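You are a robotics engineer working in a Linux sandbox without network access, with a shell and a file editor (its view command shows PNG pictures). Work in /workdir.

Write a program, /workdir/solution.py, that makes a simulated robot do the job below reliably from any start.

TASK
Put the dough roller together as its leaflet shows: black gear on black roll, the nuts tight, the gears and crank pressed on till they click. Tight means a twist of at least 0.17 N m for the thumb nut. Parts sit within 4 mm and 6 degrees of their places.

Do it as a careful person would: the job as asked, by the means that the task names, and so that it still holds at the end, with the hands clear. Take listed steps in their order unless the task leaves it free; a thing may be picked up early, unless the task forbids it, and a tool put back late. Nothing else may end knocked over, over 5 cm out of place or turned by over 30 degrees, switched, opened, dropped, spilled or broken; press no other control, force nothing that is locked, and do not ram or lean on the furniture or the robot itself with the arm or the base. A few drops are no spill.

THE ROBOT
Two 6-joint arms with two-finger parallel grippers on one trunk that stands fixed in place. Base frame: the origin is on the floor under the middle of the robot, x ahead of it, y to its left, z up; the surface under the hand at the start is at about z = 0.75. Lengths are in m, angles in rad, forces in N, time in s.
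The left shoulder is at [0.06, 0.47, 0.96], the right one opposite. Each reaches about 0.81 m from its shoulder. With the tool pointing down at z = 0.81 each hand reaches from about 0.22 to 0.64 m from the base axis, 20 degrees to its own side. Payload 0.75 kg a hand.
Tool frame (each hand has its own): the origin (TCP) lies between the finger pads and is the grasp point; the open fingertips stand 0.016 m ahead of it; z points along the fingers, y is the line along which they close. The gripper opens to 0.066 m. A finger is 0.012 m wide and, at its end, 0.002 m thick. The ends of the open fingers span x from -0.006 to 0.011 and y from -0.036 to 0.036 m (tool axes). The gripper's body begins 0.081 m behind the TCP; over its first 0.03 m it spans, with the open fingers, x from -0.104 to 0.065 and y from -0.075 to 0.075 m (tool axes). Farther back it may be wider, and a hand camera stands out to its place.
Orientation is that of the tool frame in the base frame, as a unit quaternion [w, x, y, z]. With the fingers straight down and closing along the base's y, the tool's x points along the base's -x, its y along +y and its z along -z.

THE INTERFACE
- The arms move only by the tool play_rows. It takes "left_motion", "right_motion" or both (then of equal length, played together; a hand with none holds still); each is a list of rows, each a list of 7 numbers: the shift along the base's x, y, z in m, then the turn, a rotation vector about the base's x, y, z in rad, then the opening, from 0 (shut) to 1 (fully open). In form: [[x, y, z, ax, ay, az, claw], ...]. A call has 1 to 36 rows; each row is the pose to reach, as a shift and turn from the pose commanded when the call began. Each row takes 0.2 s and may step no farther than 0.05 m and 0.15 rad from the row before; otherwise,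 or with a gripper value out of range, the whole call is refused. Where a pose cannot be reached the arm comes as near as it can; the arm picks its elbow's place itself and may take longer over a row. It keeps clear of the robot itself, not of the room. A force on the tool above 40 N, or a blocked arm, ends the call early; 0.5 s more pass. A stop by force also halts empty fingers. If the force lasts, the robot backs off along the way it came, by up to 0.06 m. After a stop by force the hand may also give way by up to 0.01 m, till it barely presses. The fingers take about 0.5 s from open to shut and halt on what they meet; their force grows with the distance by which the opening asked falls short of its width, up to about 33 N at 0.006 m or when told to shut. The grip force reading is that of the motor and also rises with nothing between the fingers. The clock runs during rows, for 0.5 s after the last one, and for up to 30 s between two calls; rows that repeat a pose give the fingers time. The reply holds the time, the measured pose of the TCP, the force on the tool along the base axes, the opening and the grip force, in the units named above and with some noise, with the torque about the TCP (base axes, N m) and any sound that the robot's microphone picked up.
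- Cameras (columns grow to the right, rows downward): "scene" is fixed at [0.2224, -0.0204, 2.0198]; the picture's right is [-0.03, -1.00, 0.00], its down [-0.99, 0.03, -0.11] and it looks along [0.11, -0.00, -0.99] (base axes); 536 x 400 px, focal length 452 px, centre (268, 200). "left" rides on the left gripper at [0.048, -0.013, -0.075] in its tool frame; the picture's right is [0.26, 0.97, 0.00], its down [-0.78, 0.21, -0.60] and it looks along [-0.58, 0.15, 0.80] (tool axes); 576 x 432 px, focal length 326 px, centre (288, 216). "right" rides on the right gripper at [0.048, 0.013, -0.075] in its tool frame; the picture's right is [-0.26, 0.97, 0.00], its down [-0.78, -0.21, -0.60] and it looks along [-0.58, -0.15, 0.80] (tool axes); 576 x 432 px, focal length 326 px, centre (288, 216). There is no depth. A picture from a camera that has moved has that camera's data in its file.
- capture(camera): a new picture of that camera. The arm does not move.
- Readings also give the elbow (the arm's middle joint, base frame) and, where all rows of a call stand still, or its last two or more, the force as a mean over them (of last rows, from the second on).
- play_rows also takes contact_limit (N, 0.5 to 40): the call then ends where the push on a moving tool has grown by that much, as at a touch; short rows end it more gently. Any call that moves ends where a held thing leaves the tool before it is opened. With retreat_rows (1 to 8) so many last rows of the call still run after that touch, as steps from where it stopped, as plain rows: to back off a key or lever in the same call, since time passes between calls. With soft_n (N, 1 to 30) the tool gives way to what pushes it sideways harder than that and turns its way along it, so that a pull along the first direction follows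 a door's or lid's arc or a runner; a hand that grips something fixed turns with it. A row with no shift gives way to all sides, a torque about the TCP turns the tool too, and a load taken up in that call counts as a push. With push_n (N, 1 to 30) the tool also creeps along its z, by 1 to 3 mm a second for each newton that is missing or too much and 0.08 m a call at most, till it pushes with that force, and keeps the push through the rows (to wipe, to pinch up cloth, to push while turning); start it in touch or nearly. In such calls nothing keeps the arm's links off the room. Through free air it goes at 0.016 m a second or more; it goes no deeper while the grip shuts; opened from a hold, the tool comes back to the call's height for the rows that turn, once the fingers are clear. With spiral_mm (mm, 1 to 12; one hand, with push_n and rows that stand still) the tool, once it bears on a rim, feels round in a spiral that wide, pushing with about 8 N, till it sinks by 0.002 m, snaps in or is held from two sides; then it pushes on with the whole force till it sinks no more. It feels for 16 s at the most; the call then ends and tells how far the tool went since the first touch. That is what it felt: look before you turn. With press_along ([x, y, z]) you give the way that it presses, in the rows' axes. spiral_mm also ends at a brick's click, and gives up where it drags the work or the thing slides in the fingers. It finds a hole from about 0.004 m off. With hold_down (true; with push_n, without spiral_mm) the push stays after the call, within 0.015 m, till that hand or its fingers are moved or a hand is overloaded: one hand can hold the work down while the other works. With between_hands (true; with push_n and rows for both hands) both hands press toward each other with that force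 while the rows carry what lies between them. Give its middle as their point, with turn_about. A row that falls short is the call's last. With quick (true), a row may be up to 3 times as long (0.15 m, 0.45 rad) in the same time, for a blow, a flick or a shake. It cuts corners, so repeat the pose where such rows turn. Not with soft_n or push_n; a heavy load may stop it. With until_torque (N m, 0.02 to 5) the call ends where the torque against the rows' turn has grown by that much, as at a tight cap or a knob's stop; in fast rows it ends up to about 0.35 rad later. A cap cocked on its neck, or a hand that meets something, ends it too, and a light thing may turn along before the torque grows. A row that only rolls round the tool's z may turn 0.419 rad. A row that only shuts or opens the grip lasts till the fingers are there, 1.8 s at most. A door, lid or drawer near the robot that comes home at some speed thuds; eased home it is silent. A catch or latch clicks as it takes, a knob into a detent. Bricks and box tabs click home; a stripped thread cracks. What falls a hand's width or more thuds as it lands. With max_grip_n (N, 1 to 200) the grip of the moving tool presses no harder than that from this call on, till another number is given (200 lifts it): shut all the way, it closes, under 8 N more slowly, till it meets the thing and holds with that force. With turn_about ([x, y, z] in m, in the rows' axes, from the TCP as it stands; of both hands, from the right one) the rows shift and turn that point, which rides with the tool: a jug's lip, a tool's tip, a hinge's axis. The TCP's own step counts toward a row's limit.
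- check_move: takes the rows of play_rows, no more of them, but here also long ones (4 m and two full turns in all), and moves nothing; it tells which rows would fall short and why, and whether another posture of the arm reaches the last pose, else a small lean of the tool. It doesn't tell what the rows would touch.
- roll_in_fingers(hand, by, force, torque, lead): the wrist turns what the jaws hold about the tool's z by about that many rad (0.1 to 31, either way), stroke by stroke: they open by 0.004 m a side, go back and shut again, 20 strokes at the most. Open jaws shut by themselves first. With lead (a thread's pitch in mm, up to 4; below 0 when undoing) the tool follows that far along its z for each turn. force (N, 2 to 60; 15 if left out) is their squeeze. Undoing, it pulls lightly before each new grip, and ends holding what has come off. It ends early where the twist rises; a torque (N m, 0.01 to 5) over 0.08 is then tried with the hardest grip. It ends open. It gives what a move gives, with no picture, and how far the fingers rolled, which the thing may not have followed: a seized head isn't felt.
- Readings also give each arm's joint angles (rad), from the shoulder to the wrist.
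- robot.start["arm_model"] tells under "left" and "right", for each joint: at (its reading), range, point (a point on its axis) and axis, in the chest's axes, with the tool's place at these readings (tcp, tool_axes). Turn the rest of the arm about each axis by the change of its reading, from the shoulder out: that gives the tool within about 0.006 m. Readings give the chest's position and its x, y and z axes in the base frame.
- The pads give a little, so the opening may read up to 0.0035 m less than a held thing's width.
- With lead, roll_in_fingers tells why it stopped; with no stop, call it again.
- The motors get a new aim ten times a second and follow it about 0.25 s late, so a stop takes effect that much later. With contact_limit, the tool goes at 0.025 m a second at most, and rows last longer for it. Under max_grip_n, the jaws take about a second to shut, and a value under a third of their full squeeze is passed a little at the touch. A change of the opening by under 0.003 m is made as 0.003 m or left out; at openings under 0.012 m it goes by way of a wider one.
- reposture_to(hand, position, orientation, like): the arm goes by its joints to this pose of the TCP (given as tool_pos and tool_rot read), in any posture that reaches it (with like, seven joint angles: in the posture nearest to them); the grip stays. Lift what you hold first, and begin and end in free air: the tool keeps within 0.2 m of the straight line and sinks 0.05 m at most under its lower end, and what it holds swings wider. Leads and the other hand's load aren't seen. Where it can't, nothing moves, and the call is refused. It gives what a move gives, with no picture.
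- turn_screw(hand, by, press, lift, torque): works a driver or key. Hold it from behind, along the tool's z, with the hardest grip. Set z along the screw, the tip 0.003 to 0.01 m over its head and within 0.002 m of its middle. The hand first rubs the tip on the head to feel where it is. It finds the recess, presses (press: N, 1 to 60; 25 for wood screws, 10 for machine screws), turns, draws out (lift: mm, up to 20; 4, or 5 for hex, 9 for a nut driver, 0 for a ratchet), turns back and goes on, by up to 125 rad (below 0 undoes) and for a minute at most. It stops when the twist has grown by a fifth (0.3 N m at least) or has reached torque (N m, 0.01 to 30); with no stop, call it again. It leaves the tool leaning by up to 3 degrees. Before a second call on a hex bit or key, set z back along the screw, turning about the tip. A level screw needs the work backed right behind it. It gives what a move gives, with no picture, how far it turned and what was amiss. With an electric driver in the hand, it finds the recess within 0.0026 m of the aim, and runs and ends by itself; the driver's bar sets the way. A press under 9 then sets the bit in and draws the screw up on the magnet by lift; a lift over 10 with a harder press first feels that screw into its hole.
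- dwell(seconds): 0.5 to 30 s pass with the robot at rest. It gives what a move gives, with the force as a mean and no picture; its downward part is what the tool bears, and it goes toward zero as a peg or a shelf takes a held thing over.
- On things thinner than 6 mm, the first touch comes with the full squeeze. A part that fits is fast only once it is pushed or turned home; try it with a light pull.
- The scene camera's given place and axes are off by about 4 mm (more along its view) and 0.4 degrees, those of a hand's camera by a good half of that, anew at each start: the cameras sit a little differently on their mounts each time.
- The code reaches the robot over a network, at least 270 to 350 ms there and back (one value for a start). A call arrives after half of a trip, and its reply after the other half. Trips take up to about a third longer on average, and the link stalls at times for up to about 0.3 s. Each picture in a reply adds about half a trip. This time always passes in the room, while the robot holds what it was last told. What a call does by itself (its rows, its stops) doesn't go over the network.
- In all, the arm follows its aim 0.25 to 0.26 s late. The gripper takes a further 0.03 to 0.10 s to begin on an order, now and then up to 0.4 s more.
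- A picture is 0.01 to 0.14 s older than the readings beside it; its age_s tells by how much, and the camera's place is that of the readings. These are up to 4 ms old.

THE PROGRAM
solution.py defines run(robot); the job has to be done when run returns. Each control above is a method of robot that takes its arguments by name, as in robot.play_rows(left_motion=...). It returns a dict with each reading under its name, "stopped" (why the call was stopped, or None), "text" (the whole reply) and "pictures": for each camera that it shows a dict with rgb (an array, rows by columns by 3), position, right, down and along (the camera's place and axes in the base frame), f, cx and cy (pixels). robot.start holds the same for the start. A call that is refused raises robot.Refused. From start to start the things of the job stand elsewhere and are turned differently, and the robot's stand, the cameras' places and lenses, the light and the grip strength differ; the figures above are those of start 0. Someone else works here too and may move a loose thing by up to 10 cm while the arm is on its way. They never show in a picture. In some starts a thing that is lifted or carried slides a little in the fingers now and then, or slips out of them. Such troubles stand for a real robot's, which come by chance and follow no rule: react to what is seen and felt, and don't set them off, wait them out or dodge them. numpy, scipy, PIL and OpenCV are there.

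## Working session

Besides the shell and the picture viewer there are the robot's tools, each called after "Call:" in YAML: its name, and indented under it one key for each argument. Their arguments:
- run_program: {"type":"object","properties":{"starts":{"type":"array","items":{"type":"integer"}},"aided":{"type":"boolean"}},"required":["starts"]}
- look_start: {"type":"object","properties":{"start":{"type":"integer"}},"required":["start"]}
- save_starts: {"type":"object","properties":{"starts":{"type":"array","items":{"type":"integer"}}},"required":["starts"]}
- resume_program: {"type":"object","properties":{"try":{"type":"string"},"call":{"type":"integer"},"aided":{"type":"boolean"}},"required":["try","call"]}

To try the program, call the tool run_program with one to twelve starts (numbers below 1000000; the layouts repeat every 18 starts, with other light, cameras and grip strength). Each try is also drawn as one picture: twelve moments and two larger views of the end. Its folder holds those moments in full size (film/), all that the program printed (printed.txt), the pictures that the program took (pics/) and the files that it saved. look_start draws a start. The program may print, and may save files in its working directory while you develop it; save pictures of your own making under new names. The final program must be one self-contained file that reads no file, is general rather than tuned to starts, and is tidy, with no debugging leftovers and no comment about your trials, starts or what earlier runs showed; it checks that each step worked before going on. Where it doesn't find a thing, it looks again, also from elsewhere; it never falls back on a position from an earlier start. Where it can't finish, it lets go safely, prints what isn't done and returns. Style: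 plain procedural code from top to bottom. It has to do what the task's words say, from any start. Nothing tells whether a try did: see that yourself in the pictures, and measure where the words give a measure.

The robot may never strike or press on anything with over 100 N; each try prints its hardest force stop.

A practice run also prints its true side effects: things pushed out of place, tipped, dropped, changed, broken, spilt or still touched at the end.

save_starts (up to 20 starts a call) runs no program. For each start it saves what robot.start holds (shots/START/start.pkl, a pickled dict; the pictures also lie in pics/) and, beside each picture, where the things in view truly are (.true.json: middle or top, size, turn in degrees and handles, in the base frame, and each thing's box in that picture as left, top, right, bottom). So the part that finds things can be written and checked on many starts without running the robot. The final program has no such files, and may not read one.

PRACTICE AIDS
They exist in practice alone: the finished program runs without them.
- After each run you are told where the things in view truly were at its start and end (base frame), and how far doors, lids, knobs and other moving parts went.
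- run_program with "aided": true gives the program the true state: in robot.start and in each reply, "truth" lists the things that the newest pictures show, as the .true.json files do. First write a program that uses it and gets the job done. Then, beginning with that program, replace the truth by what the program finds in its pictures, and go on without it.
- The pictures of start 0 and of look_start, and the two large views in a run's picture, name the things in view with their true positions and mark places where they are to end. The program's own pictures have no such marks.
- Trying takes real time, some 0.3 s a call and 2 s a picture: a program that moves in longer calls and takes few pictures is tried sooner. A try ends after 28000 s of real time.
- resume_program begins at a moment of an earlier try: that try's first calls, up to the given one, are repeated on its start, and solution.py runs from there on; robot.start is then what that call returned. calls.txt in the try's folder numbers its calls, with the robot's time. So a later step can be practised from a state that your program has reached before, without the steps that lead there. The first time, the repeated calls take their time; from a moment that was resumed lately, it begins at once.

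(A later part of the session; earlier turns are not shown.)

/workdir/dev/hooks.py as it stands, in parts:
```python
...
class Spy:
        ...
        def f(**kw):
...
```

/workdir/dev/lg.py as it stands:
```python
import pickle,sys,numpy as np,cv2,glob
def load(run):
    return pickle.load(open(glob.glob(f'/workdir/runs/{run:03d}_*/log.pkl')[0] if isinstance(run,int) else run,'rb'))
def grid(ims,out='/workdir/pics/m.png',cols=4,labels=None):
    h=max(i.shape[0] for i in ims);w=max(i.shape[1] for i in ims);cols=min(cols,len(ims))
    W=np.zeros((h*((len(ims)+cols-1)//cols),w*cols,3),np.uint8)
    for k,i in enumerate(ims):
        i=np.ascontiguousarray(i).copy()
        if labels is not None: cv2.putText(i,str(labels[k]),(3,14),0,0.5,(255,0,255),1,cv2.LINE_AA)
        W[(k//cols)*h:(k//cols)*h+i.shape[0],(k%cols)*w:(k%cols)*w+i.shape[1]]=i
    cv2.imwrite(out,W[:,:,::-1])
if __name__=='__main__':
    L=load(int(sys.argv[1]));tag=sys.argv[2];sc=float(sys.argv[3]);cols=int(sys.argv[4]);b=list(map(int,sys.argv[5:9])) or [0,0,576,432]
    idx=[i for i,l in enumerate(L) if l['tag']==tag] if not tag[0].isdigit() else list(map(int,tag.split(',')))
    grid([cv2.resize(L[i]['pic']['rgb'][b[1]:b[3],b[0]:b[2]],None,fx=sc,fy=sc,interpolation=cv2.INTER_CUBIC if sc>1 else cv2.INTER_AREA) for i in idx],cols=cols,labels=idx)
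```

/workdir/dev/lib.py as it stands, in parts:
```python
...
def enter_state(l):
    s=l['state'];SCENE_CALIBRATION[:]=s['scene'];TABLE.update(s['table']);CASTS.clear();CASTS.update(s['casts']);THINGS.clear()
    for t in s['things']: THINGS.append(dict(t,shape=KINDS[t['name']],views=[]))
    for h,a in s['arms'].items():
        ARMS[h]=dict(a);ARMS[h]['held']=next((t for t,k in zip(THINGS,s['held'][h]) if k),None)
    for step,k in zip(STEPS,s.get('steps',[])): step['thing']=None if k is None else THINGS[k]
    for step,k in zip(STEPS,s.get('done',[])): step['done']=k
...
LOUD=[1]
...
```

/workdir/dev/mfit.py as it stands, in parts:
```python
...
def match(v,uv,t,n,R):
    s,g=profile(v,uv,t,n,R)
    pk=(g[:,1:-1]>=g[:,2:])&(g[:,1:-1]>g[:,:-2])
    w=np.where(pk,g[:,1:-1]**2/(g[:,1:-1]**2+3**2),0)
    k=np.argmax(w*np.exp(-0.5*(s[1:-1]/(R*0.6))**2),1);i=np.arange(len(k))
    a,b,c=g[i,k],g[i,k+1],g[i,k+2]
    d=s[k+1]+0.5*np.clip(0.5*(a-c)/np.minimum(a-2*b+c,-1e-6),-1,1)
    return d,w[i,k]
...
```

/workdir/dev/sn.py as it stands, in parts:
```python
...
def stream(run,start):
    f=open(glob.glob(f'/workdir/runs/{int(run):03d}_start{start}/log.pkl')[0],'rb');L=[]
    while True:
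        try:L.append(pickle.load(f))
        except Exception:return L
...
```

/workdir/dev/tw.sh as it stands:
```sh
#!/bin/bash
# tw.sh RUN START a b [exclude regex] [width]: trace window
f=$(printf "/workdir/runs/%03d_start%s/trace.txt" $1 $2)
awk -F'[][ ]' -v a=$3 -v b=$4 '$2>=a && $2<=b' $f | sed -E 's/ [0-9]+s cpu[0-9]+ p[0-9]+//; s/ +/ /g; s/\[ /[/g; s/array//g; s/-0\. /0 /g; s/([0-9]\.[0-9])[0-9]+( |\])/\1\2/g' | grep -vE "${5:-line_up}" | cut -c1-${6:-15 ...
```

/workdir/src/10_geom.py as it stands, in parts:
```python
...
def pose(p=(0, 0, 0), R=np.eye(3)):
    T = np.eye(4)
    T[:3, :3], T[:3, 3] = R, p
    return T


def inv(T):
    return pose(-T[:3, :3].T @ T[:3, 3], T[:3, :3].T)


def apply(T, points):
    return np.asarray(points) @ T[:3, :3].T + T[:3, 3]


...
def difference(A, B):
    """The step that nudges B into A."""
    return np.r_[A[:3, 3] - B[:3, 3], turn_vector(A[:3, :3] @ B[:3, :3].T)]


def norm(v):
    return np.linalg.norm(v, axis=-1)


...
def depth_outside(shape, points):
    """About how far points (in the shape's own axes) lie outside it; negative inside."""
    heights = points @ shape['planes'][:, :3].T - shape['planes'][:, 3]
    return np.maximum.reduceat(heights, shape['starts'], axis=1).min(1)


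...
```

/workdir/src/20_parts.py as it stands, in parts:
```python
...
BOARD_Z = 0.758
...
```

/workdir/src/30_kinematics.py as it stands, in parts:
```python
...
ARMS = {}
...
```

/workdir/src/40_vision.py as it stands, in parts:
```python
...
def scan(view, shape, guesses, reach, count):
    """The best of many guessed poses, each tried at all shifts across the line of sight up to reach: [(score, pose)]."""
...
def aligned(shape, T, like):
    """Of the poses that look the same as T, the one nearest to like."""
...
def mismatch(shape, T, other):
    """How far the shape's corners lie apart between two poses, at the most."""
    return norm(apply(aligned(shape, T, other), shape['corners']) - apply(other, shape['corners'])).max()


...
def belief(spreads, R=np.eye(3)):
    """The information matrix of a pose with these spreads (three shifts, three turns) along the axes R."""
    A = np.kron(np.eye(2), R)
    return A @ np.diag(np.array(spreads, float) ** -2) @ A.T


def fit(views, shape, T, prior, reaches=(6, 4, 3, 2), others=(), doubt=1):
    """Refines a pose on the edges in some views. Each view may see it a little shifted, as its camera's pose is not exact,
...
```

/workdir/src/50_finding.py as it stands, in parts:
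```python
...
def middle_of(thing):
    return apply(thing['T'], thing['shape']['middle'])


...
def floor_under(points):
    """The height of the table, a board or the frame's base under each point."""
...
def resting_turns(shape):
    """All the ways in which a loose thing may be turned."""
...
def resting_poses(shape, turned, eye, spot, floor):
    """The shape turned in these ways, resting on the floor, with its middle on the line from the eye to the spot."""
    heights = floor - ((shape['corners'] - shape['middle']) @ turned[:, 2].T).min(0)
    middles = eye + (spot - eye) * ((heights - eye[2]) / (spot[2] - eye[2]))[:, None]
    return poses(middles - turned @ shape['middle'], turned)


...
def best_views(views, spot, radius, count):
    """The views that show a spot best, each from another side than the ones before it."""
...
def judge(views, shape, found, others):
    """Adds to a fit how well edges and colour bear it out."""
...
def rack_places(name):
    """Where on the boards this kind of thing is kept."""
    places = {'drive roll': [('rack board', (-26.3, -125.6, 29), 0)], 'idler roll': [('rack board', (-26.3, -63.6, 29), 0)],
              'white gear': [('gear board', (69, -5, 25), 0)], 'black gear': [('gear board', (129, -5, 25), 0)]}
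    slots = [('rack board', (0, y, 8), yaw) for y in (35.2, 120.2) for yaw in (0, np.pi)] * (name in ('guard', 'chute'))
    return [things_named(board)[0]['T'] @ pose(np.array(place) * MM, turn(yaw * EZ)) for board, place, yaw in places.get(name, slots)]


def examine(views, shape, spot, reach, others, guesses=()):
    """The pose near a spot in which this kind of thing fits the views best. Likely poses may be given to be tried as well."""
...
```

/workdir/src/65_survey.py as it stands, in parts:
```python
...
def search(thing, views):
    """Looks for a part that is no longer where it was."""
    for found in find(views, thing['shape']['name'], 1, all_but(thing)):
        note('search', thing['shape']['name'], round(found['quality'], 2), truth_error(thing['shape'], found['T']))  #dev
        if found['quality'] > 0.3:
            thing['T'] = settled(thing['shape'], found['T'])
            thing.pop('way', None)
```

```bash
cd /workdir; cp -r src bak/src_c13a; python3 - <<'E'
import sys;sys.path.insert(0,'/workdir/dev');from ed import *
fn('50','examine','''def examine(views, shape, spot, reach, others, likely=()):
    """The pose near a spot in which this kind of thing fits the views best. Of poses that fit alike, the one that explains more
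    edges is taken, or the one that is turned like a likely pose. Over the frame a thing may lie high up."""
    views = best_views(views, spot, shape['radius'], 4)
    if not views:
        return dict(quality=0)
    if 'turned' not in shape:
        shape['turned'] = resting_turns(shape)
    floor, likely = floor_under(spot[None])[0], list(likely) + rack_places(shape['name'])
    lifts = [0] + [0.055] * int(floor > BOARD_Z + 0.001)
    guesses = [T for T in likely if norm((apply(T, shape['middle']) - spot)[:2]) < 0.05]
    for view, count in zip(views, (4, 3)):
        eye = view['T'][:3, 3]
        for level in floor + np.array(lifts):
            for _, T in scan(view, shape, resting_poses(shape, shape['turned'], eye, spot, level), reach, count):
                guesses.append(resting_poses(shape, T[None, :3, :3], eye, apply(T, shape['middle']), level)[0])

    def refined(T, views, reaches):
        found = judge(views, shape, fit(views, shape, T, belief([0.01] * 3 + [0.25] * 3), reaches, others, 1.5), others)
        corners = apply(found['T'], shape['corners'])
        height = (corners[:, 2] - floor_under(corners)).min()
        skin = apply(found['T'], shape['skin'][::5])
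        shared = [np.mean(depth_outside(other['shape'], apply(inv(other['T']), skin)) < 0.001) for other in others
                  if 'board' not in other['shape']['name'] and other['shape']['name'] != 'frame' and norm(middle_of(other) - spot) < 0.1]
        found['quality'] *= np.interp(height, (-0.012, -0.005, 0.012 + 2 * lifts[-1], 0.04 + 2 * lifts[-1]), (0.6, 1, 1, 0.7))
        found['quality'] *= np.interp(max(shared, default=0), (0.15, 0.4), (1, 0.4))
        familiar = sum(norm(difference(aligned(shape, found['T'], T), T)[3:]) < 0.5 for T in likely)
        return dict(found, merit=found['quality'] * np.sqrt(found['counts'].sum()) * (1 + 0.04 * familiar))
    fits = []
    for found in sorted([refined(T, views[:3], (9, 6, 4, 3)) for T in guesses], key=lambda found: -found['merit']):
        fits += [found] * all(mismatch(shape, found['T'], other['T']) > 0.002 for other in fits)
    return dict(max([refined(found['T'], views, (5, 4, 3, 2)) for found in fits[:3]], key=lambda found: found['merit']), views=views)
''')
E
grep -n "BOARD_Z\b" src/*.py | head -3; grep -n "^def difference" -A8 src/10_geom.py; dev/tw.sh 25 27 1150 1320 'line_up|  frame|stock' 170
```

```text
src/20_parts.py:7:BOARD_Z = 0.758
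src/50_finding.py:172:    lifts = [0] + [0.055] * int(floor > BOARD_Z + 0.001)
src/72_planning.py:69:    good = (np.ptp(floors, axis=1) == 0) & (cells[:, 2] < BOARD_Z + 0.001) & on_table(cells, radius + 0.012) & (freedom > 0.006)
46:def difference(A, B):
47-    """The step that nudges B into A."""
48-    return np.r_[A[:3, 3] - B[:3, 3], turn_vector(A[:3, :3] @ B[:3, :3].T)]
49-
50-
51-def norm(v):
52-    return np.linalg.norm(v, axis=-1)
53-
54-
[1150] play_rows None heard: snap
[1150] press 16 left -7.6 F [-2.7, -23.9, 0.8] T [0.37, -0.01, 0.3] w 0.0 g 33.2 [2.3 -1.3 -0.4 -1.0 1.1 -1.0]
[1154] dwell None 
[1154] STEP crank done
[1160] inspect guard 0.8 at [673. 70. 751.] up [0.0 -0.9 0.4] err [2. -3. -1.] tilt 64
[1160] PLAN guard inf
[1160] PUSH guard left [-11.8 18.4 0. 0 0 -7.4 ] [0.6 -0.3 -0.6] [-12.3 -9.9 34.1]
[1167] pushing [1.1 0.5 1.9] F [3.4, -2.5, -0.5] T [0.08, 0.07, 0.0] w 0.0 g 26.5
[1168] pushing [0.5 -0.9 1.5] F [-0.1, 0.7, -0.7] T [-0.11, -0.07, 0.0] w 0.0 g 26.1
[1169] pushing [1.2 -0.5 2.2] F [2.8, -2.8, -0.5] T [0.08, 0.07, 0.0] w 0.0 g 25.8
[1170] pushing [-0.0 -0.1 -0.7] F [-1.7, 0.2, -1.1] T [-0.02, -0.06, -0.0] w 0.0 g 25.1
[1174] inspect guard 0.8 at [660. 86. 751.] up [0.0 -0.9 0.4] err [2. -3. -1.] tilt 64
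[1174] PLAN guard inf
[1174] PUSH guard left press [-57.5 -47.1 0. 0. 0. 0. ] [0.5 -0.3 -0.7] [30.5 -0.9 37.6 ]
[1178] pushing [-0.2 0.4 3.0] F [-2.5, 1.3, -0.1] T [-0.01, 0.04, -0.0] w 0.0 g 25.3
[1179] pushing [-0.4 0.2 -0.8] F [1.7, -2.4, -1.7] T [-0.06, -0.11, -0.0] w 0.0 g 26.0
[1180] pushing [-0.5 -0.1 -1.6] F [4.4, -4.0, -1.0] T [0.03, 0.11, 0.0] w 0.0 g 25.7
[1181] pushing [-0.7 0.1 -0.5] F [-1.0, 0.7, -0.8] T [-0.03, -0.13, 0.0] w 0.0 g 25.4
[1186] inspect guard 0.1 at [632. 74. 769.] up [-0.1 -0.9 0.1] err [-23. -23. 17.] tilt 64
[1195] search guard 0.8 at [657. 95. 750.] up [0.0 -0.9 0.4] err [2. -2. -2.] tilt 64
[1199] inspect guard 0.7 at [656. 94. 752.] up [-0.0 -0.9 0.4] err [1. -3. -0.] tilt 64
[1199] PLAN guard inf
[1199] PUSH guard left [-14.2 -23.3 0. 0 0. -2.0] [0.7 -0.1 -0.6] [74.6 10.2 52.8]
[1203] pushing [-0.3 -0.6 1.1] F [-2.8, 1.7, 0.1] T [-0.03, -0.08, -0.0] w 0.0 g 24.9
[1204] pushing [0.8 0.5 2.9] F [1.3, -1.6, -1.0] T [0.08, 0.05, 0.0] w 0.0 g 25.3
[1205] pushing [-0.7 0.8 -1.0] F [-2.5, 1.4, 0.1] T [-0.03, -0.03, -0.0] w 0.0 g 25.3
[1206] pushing [-0.2 0.3 -2.2 ] F [1.0, 0.0, -1.0] T [-0.01, -0.03, -0.0] w 0.0 g 25.0
[1210] inspect guard 0.7 at [649. 75. 751.] up [0.0 -0.9 0.4] err [2. -3. -1.] tilt 64
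[1210] PLAN guard inf
[1210] PUSH guard left [-25.3 -35.4 0. 0. 0 -6.8] [0.7 -0.2 -0.6] [67.9 5.7 56.6]
[1213] pushing [0.6 0.1 0.9] F [-0.2, -0.2, -0.2] T [-0.07, 0.0, 0.0] w 0.0 g 25.0
[1214] pushing [0.3 0.3 1.7 ] F [-2.6, 3.2, 0.0] T [-0.07, -0.04, -0.0] w 0.0 g 25.3
[1215] pushing [0.5 0.1 -0.2] F [1.0, -0.9, -1.1] T [-0.01, -0.06, -0.0] w 0.0 g 25.6
[1216] pushing [0.1 0.4 -0.5] F [1.3, -1.9, -1.1] T [0.05, 0.03, 0.0] w 0.0 g 25.0
[1220] inspect guard 0.8 at [633. 44. 751.] up [0.0 -0.9 0.4] err [2. -2. -1.] tilt 64
[1220] PLAN guard inf
[1220] strokes 282 [-20. 11.5 27.4]
[1220] PUSH guard left [-59.0 47.1 0. 0 0. -37.7] [0.4 -0.2 -0.8] [-40.7 -8.6 41.4]
[1224] pushing [1.0 0.0 1.7] F [-1.9, 1.4, 0.0] T [-0.1, -0.02, 0.0] w 0.0 g 25.8
[1225] pushing [-1.5 1.6 -3.2] F [-1.3, 0.8, -0.3] T [-0.08, -0.04, -0.0] w 0.0 g 25.4
[1226] pushing [-0.1 0.8 0.5] F [-2.7, 0.6, -0.3] T [0.0, -0.01, 0.0] w 0.0 g 25.6
[1227] pushing [-1.0 -0.4 -1.3] F [-0.7, -0.2, -0.1] T [0.01, -0.04, -0.0] w 0.0 g 26.0
[1231] inspect guard 0.3 at [607. 78. 762.] up [-0.0 -0.8 0.5] err [-12. 7. 10.] tilt 64
[1233] inspect guard 0.4 at [618. 74. 775.] up [-0.0 0.9 -0.1] err [-1. 3. 23.] tilt 64
[1242] search guard 0.6 at [620. 71. 762.] up [-0.0 -1. 0.0] err [1. 0 10.] tilt 64
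[1246] inspect guard 0.8 at [620. 68. 752.] up [0. -0.9 0.4] err [1. -3. 0.] tilt 64
[1246] PLAN guard inf
[1246] strokes 500 [0. 11.5 27.4]
[1246] PUSH guard left press [-42.1 40.0 0. 0. 0. 0. ] [0.5 -0.4 -0.7] [4.4 -0.8 43.6]
[1252] pushing [-1.2 0.7 -1.5] F [-2.7, 1.1, 0.5] T [-0.07, -0.15, 0.0] w 0.0 g 25.9
[1253] pushing [0.3 -0.0 0.4] F [2.0, -0.2, -0.3] T [-0.02, 0.0, 0.0] w 0.0 g 25.4
[1254] pushing [-0.1 0.2 -0.7] F [1.3, -0.6, -1.2] T [-0.05, 0.03, 0.0] w 0.0 g 26.1
[1255] pushing [-1.4 0.1 -3.0] F [1.0, -0.7, -1.3] T [0.0, -0.05, 0.0] w 0.0 g 25.6
[1259] inspect guard 0.8 at [621. 116. 751.] up [0. -0.9 0.4] err [1. -2. -1.] tilt 64
[1259] PLAN guard 4.1 left [-20. 11.5 27.4] [0.2 0. -0.9] [0.9 -0.2 -0.3] [0. -46.1]
[1262] sight 0.9 124 [-0.3 0.4 -3.3]
[1264] sight 0.8 126 [-0.3 0.3 -3.2]
[1271] at grasp [0.5 -1.9 4.2] low
[1272] grip 57.9 of 60.8
[1274] held 0.7 0.8 [113] 1 [1.1 -0.7 -1.4 -0.4 -0.2 -0.5] [0.7 -0.7 -0.8 -1.4 -0.3 -0.9] 57.6
[1275] play_rows stopped in row 5 (left hand): the held thing left the tool; the commanded pose is now the measured one stopped in row 5 (left hand): the held thing left 
[1275] SETBACK stopped: stopped in row 5 (left hand): the held thing left the tool; the commanded pose is now the measured one
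[1275] RECOVERY SETBACK the guard has slipped out of the fingers
[1283] inspect guard 0.5 at [573. 64. 765.] up [-0.0 1. 0.0] err [5. -1. 1.] tilt 90
[1285] inspect guard 0.7 at [569. 63. 764.] up [0 1. 0.0] err [1. -2. -0.] tilt 90
[1285] PLAN guard inf
[1285] PUSH guard left press [-19.5 -10.8 0. 0. 0. 0. ] [0.4 -0.2 -0.8] [33.7 20.9 52. ]
[1288] pushing [1.3 -1.0 6.6] F [3.1, -2.9, 1.0] T [0.06, 0.05, -0.0] w 0.0 g 25.8
[1289] pushing [1.9 -0.8 5.1] F [0.5, -0.7, 0.1] T [-0.01, -0.06, -0.0] w 0.0 g 25.9
[1290] pushing [-0.1 0.2 -2.1] F [2.2, -1.5, -1.9] T [-0.04, -0.04, -0.0] w 0.0 g 25.8
[1291] pushing [-0.4 0.5 -2.2] F [0.5, 0.1, -1.2] T [-0.03, -0.04, -0.0] w 0.0 g 25.9
[1295] inspect guard 0.7 at [562. 52. 765.] up [0 1. 0.0] err [1. -2. 1.] tilt 90
[1295] PLAN guard inf
[1295] PUSH guard left [-4.9 25.8 0. 0 0 1.7] [0.3 -0.4 -0.8] [3.7 9.5 92.9]
[1299] pushing [0.3 0.2 1.9] F [-3.0, 3.6, 0.3] T [-0.07, -0.05, 0.0] w 0.0 g 24.7
[1300] pushing [1.3 -1.6 2.1] F [4.8, -3.1, -1.5] T [0.07, 0.1, -0.0] w 0.0 g 24.2
[1301] pushing [0.2 0.4 -0.4] F [-2.7, 1.5, -0.7] T [-0.04, -0.1, 0.0] w 0.0 g 24.0
[1302] pushing [0.1 0.2 -3.4] F [3.8, -3.5, -0.8] T [0.05, 0.05, -0.0] w 0.0 g 24.0
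[1308] inspect guard 0.7 at [556. 73. 764.] up [-0.0 1. 0.0] err [2. -2. 0.] tilt 90
[1308] PLAN guard inf
[1308] PUSH guard left [-18.1 16.9 0. 0 0 16.6] [0.3 -0.4 -0.8] [28.6 19.7 83.9]
[1312] pushing [0.0 0.0 -0.5] F [-2.3, 3.0, -0.3] T [-0.09, -0.1, 0.0] w 0.0 g 25.8
[1313] pushing [0.6 -1.3 1.7] F [0.2, -1.1, 1.9] T [-0.05, -0.07, 0.0] w 0.0 g 25.0
[1314] pushing [-0.9 -0.3 0.5] F [-0.5, 0.4, -1.1] T [0.02, -0.03, -0.0] w 0.0 g 25.1
[1315] pushing [-0.2 -0.7 -2.9] F [4.0, -2.5, -0.3] T [0.05, 0.08, -0.0] w 0.0 g 26.2
[1315] GIVEN UP guard
[1319] inspect chute 0.7 at [694. 276. 767.] up [-0.0 -0.9 0.2] err [3. -3. -2.] tilt 74
[1319] PLAN chute 12.7 left [-51.4 -15. 59.5] [0.4 -0.2 -0.8] [0.6 0 -0.8] None
```

```bash
cd /workdir; python3 dev/sn.py 25 27 1159-1160,1259-1295,inspect,sight,held 380; grep -h "PLAN guard" runs/025_start*/trace.txt runs/02[0-4]_start*/trace.txt | grep -v inf | sed -E 's/\[[0-9]+ .*p[0-9]+\] //; s/ +/ /g' | sort -k4 | cut -c1-140
```

```text
14
PLAN guard 11.4 left [ 0. 1.9 28. ] [ 0.41 -0.07 -0.91] [ 0.36 -0.21 -0.91] None
PLAN guard 11.4 left [ 0. 1.9 28. ] [ 0.41 -0.07 -0.91] [ 0.36 -0.21 -0.91] None
PLAN guard 11.9 left [ 0. 1.9 28. ] [ 0.41 -0.07 -0.91] [ 0.36 -0.21 -0.91] None
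PLAN guard 11.9 left [ 0. 1.9 28. ] [ 0.41 -0.08 -0.91] [ 0.36 -0.21 -0.91] None
PLAN guard 11.9 left [ 0. 1.9 28. ] [ 0.41 -0.08 -0.91] [ 0.36 -0.21 -0.91] None
PLAN guard 1.5 left [ 0. 11.5 27.4] [ 0.02 -0.09 -1. ] [ 0.94 0.02 -0.34] [ 0. -46.1]
PLAN guard 1.7 left [ 0. 11.5 27.4] [ 0.03 -0.04 -1. ] [ 0.94 0.01 -0.34] [ 0. -46.1]
PLAN guard 1.9 left [ 0. 11.5 27.4] [ 0.07 -0.04 -1. ] [ 0.94 -0.04 -0.34] [ 0. -46.1]
PLAN guard 1.9 left [ 0. 11.5 27.4] [ 0.08 -0.03 -1. ] [ 0.94 -0.04 -0.34] [ 0. -46.1]
PLAN guard 2.5 left [ 0. 11.5 27.4] [ 0.09 -0.05 -0.99] [ 0.94 -0.03 -0.34] [ 0. -46.1]
PLAN guard 2.2 left [ 0. 11.5 27.4] [ 0.19 -0.19 -0.96] [ 0.92 0.23 -0.33] [ 0. -46.1]
PLAN guard 1.6 left [ 0. 11.5 27.4] [ 0.25 -0.1 -0.96] [ 0.9 -0.28 -0.33] [ 0. -46.1]
PLAN guard 2.9 left [ 0. 11.5 27.4] [ 0.26 -0.05 -0.96] [ 0.91 -0.24 -0.33] [ 0. -46.1]
PLAN guard 3.4 left [ 0. 11.5 27.4] [ 0.28 0.05 -0.96] [ 0.89 0.32 -0.33] [ 0. -46.1]
PLAN guard 3.4 left [ 0. 11.5 27.4] [ 0.28 0.05 -0.96] [ 0.89 0.32 -0.33] [ 0. -46.1]
PLAN guard 8.1 left [ 0. 11.5 27.4] [ 0.28 0.05 -0.96] [-0.08 -0.26 -0.96] None
PLAN guard 0.2 left [ 0. 12. 54.] [ 0.01 -0.5 -0.87] [-0.01 -0.5 -0.87] [ 0. -46.1]
PLAN guard 0.2 left [ 0. 12. 54.] [ 0.28 0.57 -0.77] [ 0. 0. -1.] [ 0. -46.1]
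PLAN guard 11.1 left [ 0. 7.35 27.65] [ 0.14 -0.31 -0.94] [ 0.31 -0.12 -0.94] None
PLAN guard 11.0 left [ 0. 7.35 27.65] [ 0.17 -0.29 -0.94] [ 0.06 -0.33 -0.94] None
PLAN guard 8.1 left [ 0. 7.35 27.65] [ 0.19 -0.11 -0.98] [ 0.19 -0.11 -0.98] None
PLAN guard 8.0 left [ 0. 7.35 27.65] [ 0.22 -0.03 -0.98] [ 0. 0.22 -0.98] None
PLAN guard 8.5 left [ 0. 7.35 27.65] [ 0.22 -0.03 -0.98] [-0. -0.22 -0.98] None
PLAN guard 12.1 left [-20. 1.9 28. ] [ 0.41 -0.08 -0.91] [ 0.36 -0.21 -0.91] None
PLAN guard 12.1 left [-20. 1.9 28. ] [ 0.41 -0.08 -0.91] [ 0.36 -0.21 -0.91] None
PLAN guard 2.5 left [-20. 11.5 27.4] [ 0.04 0.07 -1. ] [ 0.94 -0.03 -0.34] [ 0. -46.1]
PLAN guard 2.9 left [-20. 11.5 27.4] [ 0.2 -0.18 -0.96] [ 0.92 -0.19 -0.33] [ 0. -46.1]
PLAN guard 3.2 left [-20. 11.5 27.4] [ 0.27 -0.05 -0.96] [ 0.91 -0.24 -0.33] [ 0. -46.1]
PLAN guard 4.1 left [-20. 11.5 27.4] [ 0.27 0. -0.96] [ 0.91 -0.26 -0.33] [ 0. -46.1]
PLAN guard 3.2 left [-20. 11.5 27.4] [ 0.27 0.01 -0.96] [ 0.91 -0.26 -0.33] [ 0. -46.1]
PLAN guard 12.2 left [-49.3 18.3 54. ] [ 0.58 -0.39 -0.72] [ 0.7 -0.02 -0.72] None
PLAN guard 8.7 left [20. 7.35 27.65] [ 0.22 -0.04 -0.98] [ 0.19 -0.11 -0.98] None
PLAN guard 9.6 left [49.3 18.3 54. ] [ 0.29 -0.64 -0.72] [ 0.37 -0.59 -0.72] None
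PLAN guard 1.9 right [ 0. 11.5 27.4] [-0. 0.08 -1. ] [ 0.94 -0.01 -0.34] [ 0. -46.1]
```

View /workdir/pics/m.png

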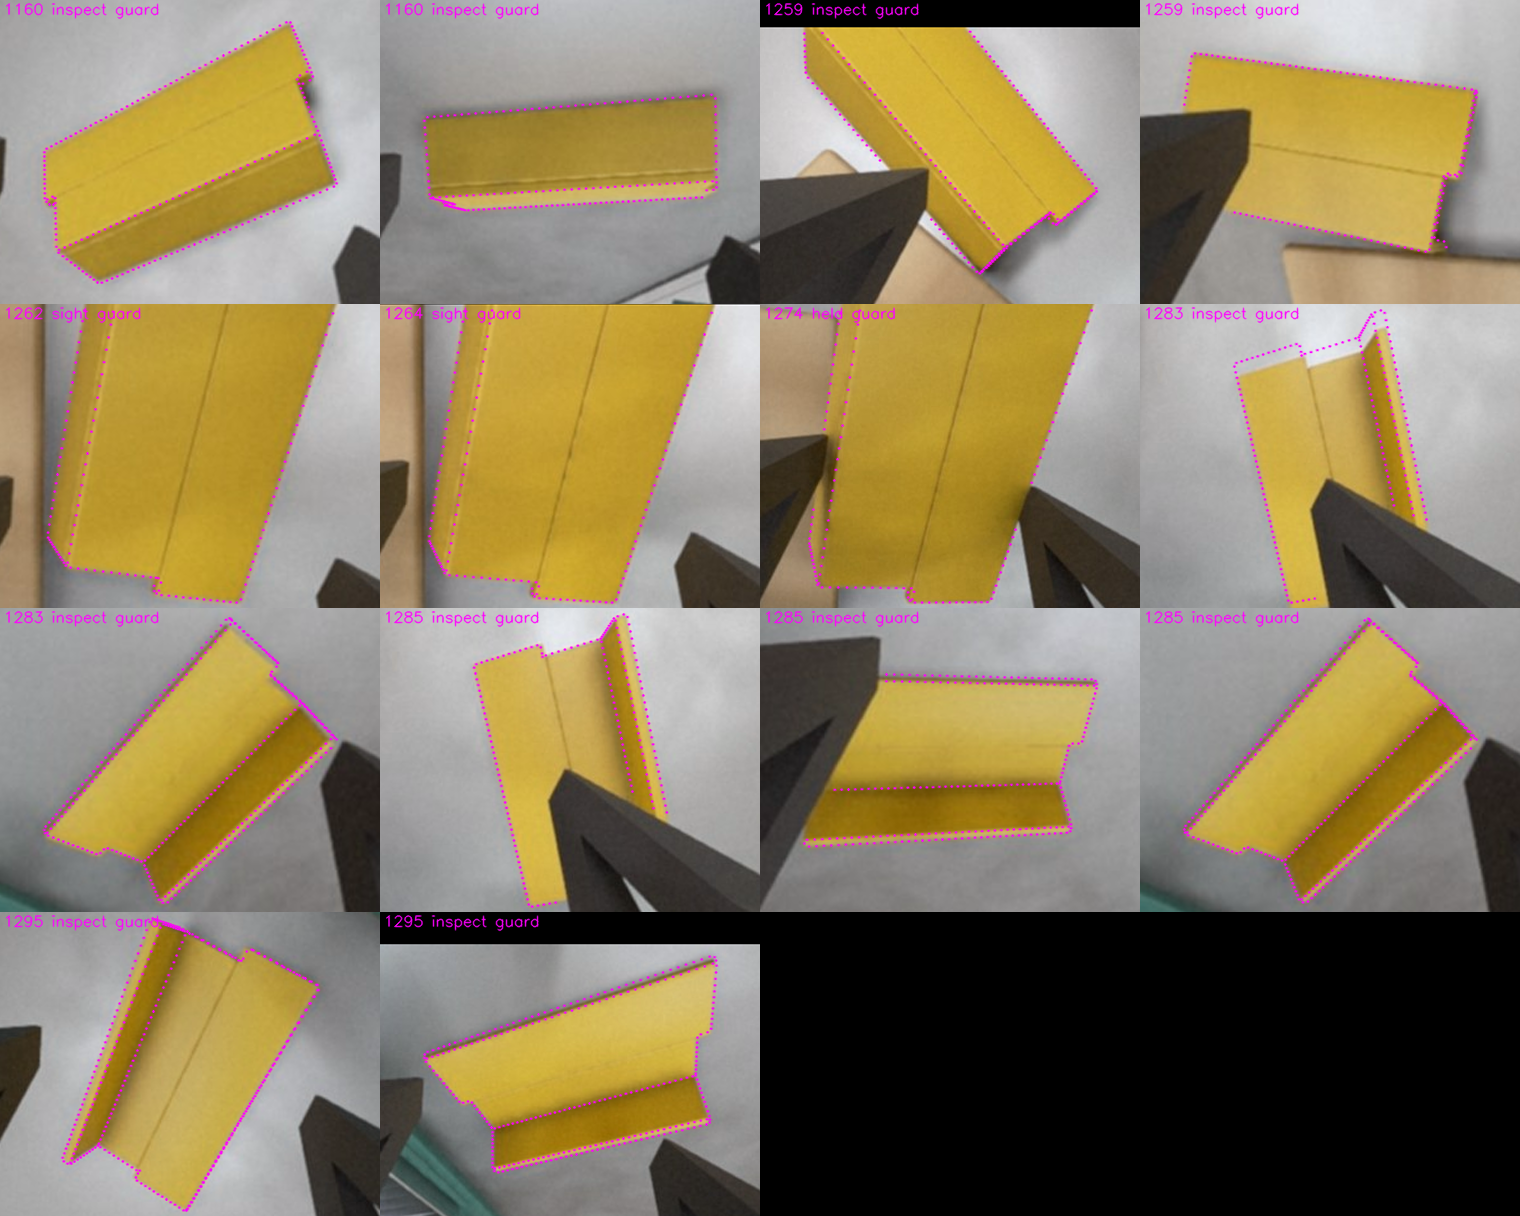

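```bash
cd /workdir; for f in runs/02[1-5]_start*/trace.txt; do awk -v f=$f '/PLAN guard/ && !/inf/ {on=1; split(f,a,"/"); printf "\n%s %s", a[2], substr($0,index($0,"PLAN")+11,50)} on && /at grasp|grip |left the tool; the commanded pose is now the measured one$|STEP|  entry|  seat/ {s=substr($0,index($0,"]")+2); gsub(/ +/," ",s); printf " |%s", substr(s,1,38)} /STEP guard|PLAN chute/ {on=0}' $f; done | sed -E 's/ +/ /g; s/\[ /[/g' | cut -c1-260; grep -n "guard" src/20_parts.py; sed -n 1,60p src/55_clearance.py
```

```text
021_start11 12.2 left [-49.3 18.3 54. ] [0.58 -0.39 -0.72] | at grasp [-0.52 -1.1 0.98] | grip 2.7 of 4.0
021_start11 2.5 left [-20. 11.5 27.4] [0.04 0.07 -1. ] [| at grasp [0.54 -1.36 1.42] low | grip 59.1 of 60.8 | entry guard 0 -0.3 seen (2.3 1.5 -0.6 | seat 0.75 0.74 [131 181] [0.34 0.41 |STEP guard done
021_start15 0.2 left [0. 12. 54.] [0.01 -0.5 -0.87] [-0.01 | at grasp [-0.63 -0.03 0.08] | grip 26.9 of 27.9 | entry guard 0 5.8 seen (0.6 0.4 6.1) | entry guard 1 -1.5 seen (0.3 0.9 -1.1 | seat 0.78 0.82 [91 181] [0.41 -0.15 |STEP guard done
021_start16 8.1 left [0. 7.35 27.65] [0.19 -0.11 -0.98] [| at grasp [1.11 0.17 3.51] low | grip 55.9 of 58.0
021_start16 1.9 left [0. 11.5 27.4] [0.07 -0.04 -1. ] [0. | at grasp [0.38 -0.03 2.12] low | grip 58.7 of 60.8 | entry guard 0 -1.1 seen (-0.5 1.9 -0. | seat 0.72 0.76 [136 198] [0.66 -0.05 |STEP guard done
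021_start17 8.1 left [0. 11.5 27.4] [0.28 0.05 -0.96] [-0. | at grasp [0.7 0.07 0.14] low | grip 58.0 of 60.8
021_start7 11.4 left [0. 1.9 28. ] [0.41 -0.07 -0.91] [0 | at grasp [3.44 -1.06 3.64] low | grip 0.0 of 56.0
021_start7 11.4 left [0. 1.9 28. ] [0.41 -0.07 -0.91] [0 | at grasp [4.4 -0.73 6.82] low | grip 0.0 of 56.0
021_start7 11.9 left [0. 1.9 28. ] [0.41 -0.07 -0.91] [0 | at grasp [1.19 -0.86 3.28] low | grip 0.0 of 56.0
021_start7 11.9 left [0. 1.9 28. ] [0.41 -0.08 -0.91] [0
021_start7 11.9 left [0. 1.9 28. ] [0.41 -0.08 -0.91] [0 | at grasp [2.55 -0.81 4.33] low | grip 0.0 of 56.0
021_start7 12.1 left [-20. 1.9 28. ] [0.41 -0.08 -0.91] | at grasp [3.64 -0.22 7.08] low | grip 0.0 of 56.0
021_start7 12.1 left [-20. 1.9 28. ] [0.41 -0.08 -0.91] | at grasp [3.47 -0.07 6.29] low | grip 0.0 of 56.0
021_start9 3.2 left [-20. 11.5 27.4] [0.27 0.01 -0.96] [| at grasp [0.52 -1.96 4.01] low | grip 58.3 of 60.8 | entry guard 0 8.3 seen (34.8 -11.9 15 | entry guard 1 10.1 seen (28.1 -7.9 16
025_start18 9.6 left [49.3 18.3 54. ] [0.29 -0.64 -0.72] [0. | at grasp [0.73 0.33 0.69] | grip 2.9 of 4.0
025_start18 2.2 left [0. 11.5 27.4] [0.19 -0.19 -0.96] [0. | at grasp [2.55 1.01 -0.59] low | grip 58.7 of 60.8 | entry guard 0 -0.8 seen (0.9 1.1 -0.9 | seat 0.74 0.81 [90 171] [-0.26 -0.62 |STEP guard done
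025_start19 1.5 left [0. 11.5 27.4] [0.02 -0.09 -1. ] [0. | at grasp [-0.8 -0.02 -0.59] | grip 59.5 of 60.8 | entry guard 0 -1.3 seen (2.4 -0.0 -1. | seat 0.74 0.77 [87 204] [0.85 0.75 |STEP guard done
025_start20 11.0 left [0. 7.35 27.65] [0.17 -0.29 -0.94] | at grasp [7.25 2.05 19.32] low | grip 0.0 of 58.0
025_start20 8.5 left [0. 7.35 27.65] [0.22 -0.03 -0.98] [| at grasp [0.83 -1.24 3.47] low | grip 0.0 of 58.0
025_start20 8.0 left [0. 7.35 27.65] [0.22 -0.03 -0.98] [
025_start20 8.7 left [20. 7.35 27.65] [0.22 -0.04 -0.98] [| at grasp [0.44 -0.64 1.94] low | grip 55.8 of 58.0
025_start20 2.5 left [0. 11.5 27.4] [0.09 -0.05 -0.99] [0. | at grasp [0.96 0.41 -2.6 ] low | grip 59.2 of 60.8 | entry guard 0 -0.7 seen (2.1 1.3 -0.8 | seat 0.66 0.69 [126 180] [0.96 0.99 |STEP guard done
025_start22 1.9 right [0. 11.5 27.4] [-0. 0.08 -1. ] [0 | at grasp [2.02 0.19 1.92] low | grip 58.3 of 60.8 | entry guard 0 -0.8 seen (-1.0 1.4 -0. | seat 0.8 0.81 [133 171] [-0.55 0.79 - |STEP guard done
025_start24 0.2 left [0. 12. 54.] [0.28 0.57 -0.77] [0. 0 | at grasp [-0.54 -0.95 0.08] | grip 26.9 of 27.9 | entry guard 0 -0.2 seen (1.4 -0.6 -0. | seat 0.79 0.79 [139 179] [-0.1 0.2 0. |STEP guard done
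025_start25 1.9 left [0. 11.5 27.4] [0.08 -0.03 -1. ] [0. | at grasp [0.23 0.5 3. ] low | grip 58.6 of 60.8 | entry guard 0 -0.9 seen (-0.5 2.4 -0. | seat 0.76 0.82 [140 158] [0.61 0.33 |STEP guard done
025_start27 4.1 left [-20. 11.5 27.4] [0.27 0. -0.96] [| at grasp [0.52 -1.9 4.27] low | grip 57.9 of 60.8 |play_rows stopped in row 5 (left hand) |SETBACK stopped: stopped in row 5 (lef
025_start28 1.7 left [0. 11.5 27.4] [0.03 -0.04 -1. ] [0. | at grasp [2.39 -0.78 1.87] low | grip 59.4 of 60.8 | entry guard 0 -0.5 seen (-0.1 2.0 -0. | seat 0.73 0.75 [139 162] [0.28 0.88 |STEP guard done
025_start32 1.6 left [0. 11.5 27.4] [0.25 -0.1 -0.96] [0. | at grasp [-0.09 -0.02 0.23] | grip 59.5 of 60.8 | entry guard 0 -0.2 seen (-0.4 -0.0 -0 | seat 0.73 0.63 [133 189] [-0.32 0.13 |STEP guard done
025_start35 3.4 left [0. 11.5 27.4] [0.28 0.05 -0.96] [0. | at grasp [2.59 -1.33 6.21] low | grip 0.0 of 60.8
025_start35 3.4 left [0. 11.5 27.4] [0.28 0.05 -0.96] [0. | at grasp [3.12 -1.09 4.83] low | grip 58.1 of 60.8 | entry guard 0 24.1 seen (2.5 -0.6 24. | entry guard 1 4.7 seen (-1.8 0.9 4.6) | entry guard 2 24.8 seen (-0.4 -0.0 24 | entry guard 3 24.6 seen (7.
025_start35 11.1 left [0. 7.35 27.65] [0.14 -0.31 -0.94] | at grasp [1.59 -0.15 5.72] low | grip 55.4 of 58.0
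025_start35 2.9 left [-20. 11.5 27.4] [0.2 -0.18 -0.96] [| at grasp [2.02 0.68 5.45] low | grip 58.1 of 60.8 | entry guard 0 -1.0 seen (0.3 0.7 -0.9 | seat 0.73 0.8 [116 177] [-0.45 -0.9 - |STEP guard done
67:    define('guard', plate + [box(-50, 50, -1.9, 1.9, 28.6, 52), box(-50, 50, -1.9, 26, 52, 56)], 'yellow', 2.5,


# ---------------------------------------------------------------- keeping clear of things

TIP = 0.0166
OPEN = 0.066
# A finger's section at some places along the tool's z: z, x from, x to, y from, y to (y counted from half the opening).
FINGER = np.array([(-81, -21, 21, 3, 24), (-58.1, -21, 21, 3, 24), (-58, -32, 28, 6, 30), (-45, -32, 28, 6, 30),
                   (-30, -20.9, 16.9, 5.4, 24.3), (16.6, -1.7, 8.1, 0, 1.64)]) * MM
BODY = np.array([[(-42, -75, -110), (25, 75, -81)], [(25, -36, -110), (66, 36, -72)], [(-104, -35, -152), (40, 35, -98)],
                 [(-34, -34, -215), (34, 34, -110)]]) * MM


def hand_points(width):
    """Points on the fingers (the first 48) and on the gripper's body, in tool axes."""
    fingers = [(x, s * (y + width / 2), row[0]) for row in FINGER[::-1] for s in (1, -1) for x in row[1:3] for y in row[3:]]
    shares = np.indices((3, 3, 2)).reshape(3, -1).T / (2, 2, 1)
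    return np.vstack([fingers] + [low + shares * (high - low) for low, high in BODY])


def hand_gap(points, width):
    """About how far each point (tool axes) lies from the gripper. The body counts as a little bigger than it is."""
    x, y, z = points[..., 0], np.abs(points[..., 1]) - width / 2, points[..., 2]
    x0, x1, y0, y1 = (np.interp(z, FINGER[:, 0], FINGER[:, k]) for k in range(1, 5))
    gap = np.maximum.reduce([0.93 * (x0 - x), 0.97 * (x - x1), y0 - y, 0.9 * (y - y1), z - TIP, FINGER[0, 0] - z])
    for low, high in BODY:
        gap = np.minimum(gap, np.maximum(low - points, points - high).max(-1) - 0.003)
    return gap


def room_gap(points):
    """How far points lie from the table, the boards, the wall, the leaflet and the robot's own platform."""
    gap = np.minimum.reduce([points[..., 2] - floor_under(points), points[..., 1] - TABLE['right'] - 0.002,
                             np.maximum(points[..., 0] - 0.182, points[..., 2] - 0.845)])
    for thing in things_named('leaflet'):
        gap = np.minimum(gap, depth_outside(thing['shape'], apply(inv(thing['T']), points).reshape(-1, 3)).reshape(gap.shape) - 0.012)
    return gap


def cloud_of(shape):
    """Points about 3 mm apart on a shape, without the flat top of a board."""
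    if 'cloud' not in shape:
        points = np.vstack([shape['edge'], shape['skin']])
        points = points[points[:, 2] > {'rack board': 8.1 * MM, 'gear board': 8.1 * MM, 'frame': 11.6 * MM}.get(shape['name'], -1)]
        shape['cloud'] = points[np.unique(np.floor(points / 0.003), axis=0, return_index=True)[1]]
    return shape['cloud']


def obstacles(*ignored):
    """Points on all things that stand or lie on the table."""
    return np.vstack([np.zeros((1, 3))] + [apply(thing['T'], cloud_of(thing['shape'])) for thing in THINGS if thing['state'] != 'held'
                                           and thing['shape']['name'] != 'leaflet' and all(thing is not other for other in ignored)])


def other_arm(arm):
    return ARMS['left' if arm['hand'] == 'right' else 'right']


def nearby(cloud, points, margin):
    return cloud[np.all((cloud > points.min(0) - margin) & (cloud < points.max(0) + margin), 1)]
```

```bash
cd /workdir; cat > dev/z2.py <<'E'
# planned vs. actual motion of pushes
exec(open('dev/lib.py').read());LOUD[0]=0
import re
for s in sys.argv[2:]:
    run=int(sys.argv[1]);L=[l for l in stream(run,s) if 'state' in l and 'call' in l]
    lines=open(f'runs/{run:03d}_start{s}/trace.txt').read().split('\n')
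    for i,line in enumerate(lines):
        m=re.match(r'\[(\d+) .*?\] PUSH (.*?) (left|right) (press)? ?\[(.*?)\] \[(.*?)\] \[(.*?)\]',line)
        if not m: continue
        c=int(m.group(1));name=m.group(2);d=np.array(m.group(5).split(),float)
        prev=[l for l in lines[:i] if f'inspect {name}' in l][-1];nxt=[l for l in lines[i:] if re.search(f'inspect {name} 0.[5-9]',l)]
        if not nxt: continue
        P=lambda l:np.array(re.search(r'at \[(.*?)\]',l).group(1).split(),float)
        a,b=P(prev),P(nxt[0]);cb=int(re.match(r'\[(\d+)',nxt[0]).group(1))
        def T_at(c,p):
            l=[l for l in L if l['call']>c]
            ts=[t for t in l[0]['state']['things'] if t['name']==name];return min(ts,key=lambda t:norm(t['T'][:3,3]*1000-p))['T']
        try:
            Tb=T_at(cb,b)
        except Exception: continue
        F=[re.search(r'pushing \[(.*?)\] F \[(.*?)\]',l) for l in lines[i:i+12] if 'pushing' in l]
        R=lambda p:np.hypot(*(p[:2]/1000-ARMS[m.group(3)]['shoulder'][:2])) if ARMS else 0
        enter_state(L[-1])
        print(s,c,name,m.group(4) or 'side','r%.2f->%.2f'%(R(a),R(b)),'plan',d[[0,1,5]].round(),'got',(b-a)[:2],'tip',np.array(m.group(7).split(),float).round(),'lean',np.degrees(np.arccos(-float(m.group(6).split()[2]))).round(),'dz',[round(float(f.group(1).split()[2]),1) for f in F[:2]])
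E
python3 dev/z2.py 25 18 19 22 24 25 27 28 31 32 35
```

```text
18 1344 guard press r0.72->0.72 plan [-24.  77.   0.] got [ 1. -1.] tip [-3.  2.  9.] lean 40.0 dz [9.6, 2.2]
18 1367 guard press r0.72->0.72 plan [-33.  64.   0.] got [-2.  1.] tip [34.  2. 52.] lean 28.0 dz [7.9, -2.8]
18 1394 guard press r0.72->0.72 plan [-50.  58.   0.] got [-10. -15.] tip [-6. -1. 30.] lean 46.0 dz [5.3, -2.7]
18 1418 guard press r0.72->0.72 plan [11. 41.  0.] got [ -9. -10.] tip [ 6.  2. 31.] lean 41.0 dz [3.5, -3.5]
18 1445 guard side r0.72->0.70 plan [ 15.  22. -31.] got [ 8. 42.] tip [ 9. 18. 86.] lean 49.0 dz [1.4, 0.2]
18 1455 guard side r0.70->0.70 plan [26. 28.  3.] got [21. 21.] tip [-11.   7.  73.] lean 44.0 dz [0.9, 4.7]
19 268 block press r0.71->0.72 plan [-11. -60.   0.] got [ 10. -20.] tip [ 6.  9. 23.] lean 45.0 dz [0.7, -2.0]
19 296 block press r0.72->0.72 plan [ -1. -39.   0.] got [ 1. -1.] tip [ 3.  9. 23.] lean 44.0 dz [6.2, -2.7]
19 323 block press r0.72->0.72 plan [  3. -29.   0.] got [ 5. -5.] tip [ 3. 21. 24.] lean 49.0 dz [3.5, -0.5]
19 335 block side r0.72->0.72 plan [ -2. -26.   8.] got [  2. -20.] tip [24. 12. 26.] lean 46.0 dz [-0.8, 1.5]
19 350 block side r0.72->0.72 plan [ -7. -21.  50.] got [  1. -25.] tip [ 3. 41. 17.] lean 44.0 dz [-0.0, -2.8]
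22 232 block side r0.69->0.62 plan [-66. -41.  33.] got [-59. -32.] tip [-34.   1.  26.] lean 58.0 dz [1.2, 5.8]
24 1285 chute side r0.69->0.71 plan [ -4. -25.  18.] got [ 10. -28.] tip [12. -9.  2.] lean 33.0 dz [0.3, 4.3]
24 1296 chute press r0.71->0.68 plan [10. 63.  0.] got [-6. 66.] tip [ -7. -12.  51.] lean 40.0 dz [4.8, 0.8]
25 211 block side r0.69->0.65 plan [-42. -52. -30.] got [-36. -51.] tip [-33. -15.  20.] lean 42.0 dz [-1.7, 5.1]
25 1153 guard side r0.66->0.60 plan [-50.  35. -12.] got [-50.  30.] tip [20. 13. 74.] lean 38.0 dz [-3.6, 1.6]
27 1160 guard side r0.73->0.71 plan [-12.  18.  -7.] got [-13.  16.] tip [-12. -10.  34.] lean 48.0 dz [1.9, 1.6]
27 1174 guard press r0.71->0.70 plan [-58. -47.   0.] got [-4.  8.] tip [31. -1. 38.] lean 43.0 dz [3.0, -0.9]
27 1199 guard side r0.70->0.71 plan [-14. -23.  -2.] got [ -7. -19.] tip [75. 10. 53.] lean 47.0 dz [1.2, 2.9]
27 1210 guard side r0.71->0.71 plan [-25. -35.  -7.] got [-16. -31.] tip [68.  6. 57.] lean 52.0 dz [0.9, 1.7]
27 1220 guard side r0.71->0.69 plan [-59.  47. -38.] got [-13.  24.] tip [-41.  -9.  41.] lean 28.0 dz [1.7, -3.2]
27 1246 guard press r0.69->0.66 plan [-42.  40.   0.] got [ 1. 48.] tip [ 4. -1. 44.] lean 44.0 dz [-1.6, 0.5]
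27 1285 guard press r0.65->0.65 plan [-20. -11.   0.] got [ -7. -11.] tip [34. 21. 52.] lean 30.0 dz [6.7, 5.1]
27 1295 guard side r0.65->0.64 plan [-5. 26.  2.] got [-6. 21.] tip [ 4. 10. 93.] lean 36.0 dz [2.0, 2.2]
28 340 block press r0.73->0.70 plan [-73.  37.   0.] got [-55.  44.] tip [ 3. 21. 23.] lean 47.0 dz [3.7, -4.4]
28 354 block side r0.70->0.64 plan [-71.   1.  59.] got [-72.  -1.] tip [-34.  -5.  22.] lean 44.0 dz [3.0, 3.7]
31 278 block side r0.70->0.69 plan [ -4. -34.  -1.] got [ -3. -13.] tip [24.  9. 32.] lean 38.0 dz [3.5, 7.3]
31 292 block side r0.69->0.69 plan [ 13. -26.  19.] got [  2. -12.] tip [ -2. -44.  22.] lean 30.0 dz [9.7, 5.7]
31 303 block side r0.69->0.70 plan [ 21. -24.   8.] got [ 11. -15.] tip [-5. 43. 26.] lean 44.0 dz [-0.2, 4.4]
31 317 block side r0.70->0.71 plan [ 15.  -0. -19.] got [14.  4.] tip [-21.  27.  26.] lean 46.0 dz [-0.0, 2.5]
31 334 block side r0.71->0.71 plan [ -0. -20.   8.] got [ -1. -18.] tip [20. 42. 26.] lean 48.0 dz [-1.2, -1.1]
31 345 block press r0.71->0.71 plan [-20.  -5.   0.] got [-3. -1.] tip [12. 25. 22.] lean 41.0 dz [8.8, 8.2]
32 1163 guard side r0.52->0.48 plan [-42.  68.  -3.] got [-32.  56.] tip [ 4. -5. 22.] lean 8.0 dz [0.5, 2.0]
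35 1602 guard press r0.69->0.69 plan [-67.  -0.   0.] got [ 2. -2.] tip [ 7.  3. 52.] lean 34.0 dz [7.5, -3.9]
35 1629 guard press r0.69->0.69 plan [-73.  18.   0.] got [ 0. -1.] tip [-40.   3.  17.] lean 30.0 dz [6.4, -0.7]
35 1657 guard side r0.69->0.65 plan [-39.  -3.  31.] got [-38.  17.] tip [-41.  12.  78.] lean 42.0 dz [-0.5, 1.7]
```

```bash
cd /workdir; dev/tw.sh 25 31 270 385 'line_up|  frame|stock|pushing' 150; cat > dev/z3.py <<'E'
exec(open('dev/w12.py').read().split("if __name__")[0])
run,s=int(sys.argv[1]),int(sys.argv[2]);cs=[int(c) for c in sys.argv[3:]]
L=[l for l in stream(run,s) if 'pic' in l];ims=[]
for c in cs:
    l=[l for l in L if l['call']<=c][-1];ims.append(cv2.imdecode(l['pic']['rgb'],1))
grid(ims,cols=3,labels=[str(c) for c in cs])
E
python3 dev/z3.py 25 31 276 278 292 303 317 345
```

```text
[274] frame 0.7 0.7 [391 500] [0.6 0.6 0.3 0.2 0.1 0.0]
[274] seat 0.7 0.7 [408 399] [-0.5 0.6 -0.0 -0.0 0.2 -0.0] truth (([-1.1, 0.2, 0. ]), 0, None)
[274] STEP block done
[278] inspect block 0.6 at [744. -338. 766.] up [-0.4 -0.0 0.9] err [-2. 0 -0.] tilt 24
[278] PLAN block inf
[278] PUSH block right [-4.2 -33.5 0. 0. 0 -1.2] [0.6 -0.0 -0.7] [24.2 8.9 31.6]
[292] inspect block 0.6 at [741. -351. 766.] up [0.3 0. 0.9] err [-2. -1. -0.] tilt 22
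[292] PLAN block inf
[292] PUSH block right [12.8 -25.9 0. 0. 0. 19.1] [0.4 -0.1 -0.8] [-1.7 -44.2 22.5 ]
[303] inspect block 0.7 at [743. -363. 762.] up [0. 0 1.] err [-2. -1. -1.] tilt 0
[303] PLAN block inf
[303] PUSH block right [21.3 -24.3 0. 0 0. 8.0] [0.6 -0.1 -0.7] [-5.4 43.4 26. ]
[317] inspect block 0.7 at [754. -378. 762.] up [0.0 0 1. ] err [-2. 0 -1.] tilt 0
[317] PLAN block inf
[317] PUSH block right [14.5 -0.2 0. 0. 0 -18.7] [0.6 -0.2 -0.6] [-21. 26.7 26. ]
[334] inspect block 0.7 at [768. -374. 763.] up [0 0 1.] err [-2. -1. -0.] tilt 0
[334] PLAN block inf
[334] PUSH block right [-0.0 -19.6 0. 0 0. 7.7] [0.7 -0.1 -0.6] [20.0 42.4 26. ]
[345] inspect block 0.6 at [767. -392. 763.] up [0. 0. 1.] err [-1. 0 -0.] tilt 0
[345] PLAN block inf
[345] PUSH block right press [-20.1 -4.7 0. 0. 0. 0. ] [0.6 -0.1 -0.7] [11.5 25.3 22.0]
[356] inspect block 0.6 at [764. -393. 762.] up [0 0 1.] err [-2. -1. -1.] tilt 0
[356] PLAN block inf
[356] SETBACK no way to take hold of the block
[360] inspect block 0.7 at [764. -393. 762.] up [0 0 1.] err [-2. -1. -1.] tilt 0
[360] PLAN block inf
[360] SETBACK no way to take hold of the block
[361] play_rows None right hand out of reach, approached as far as the arm can: row 28 (row 28: the arm can't take that pose from this posture; short 
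[368] inspect block 0.7 at [763. -393. 761.] up [0 0. 1.] err [-3. -1. -2.] tilt 0
[368] PLAN block inf
[368] SETBACK no way to take hold of the block
[372] inspect block 0.7 at [764. -393. 762.] up [0 0. 1.] err [-2. -1. -1.] tilt 0
[372] PLAN block inf
[372] SETBACK no way to take hold of the block
[376] inspect block 0.7 at [764. -393. 762.] up [0 0 1.] err [-2. -1. -1.] tilt 0
[376] PLAN block inf
[376] SETBACK no way to take hold of the block
[381] inspect block 0.6 at [764. -393. 762.] up [0 0 1.] err [-2. -1. -1.] tilt 0
[381] PLAN block inf
[381] SETBACK no way to take hold of the block
[381] GIVEN UP block
```

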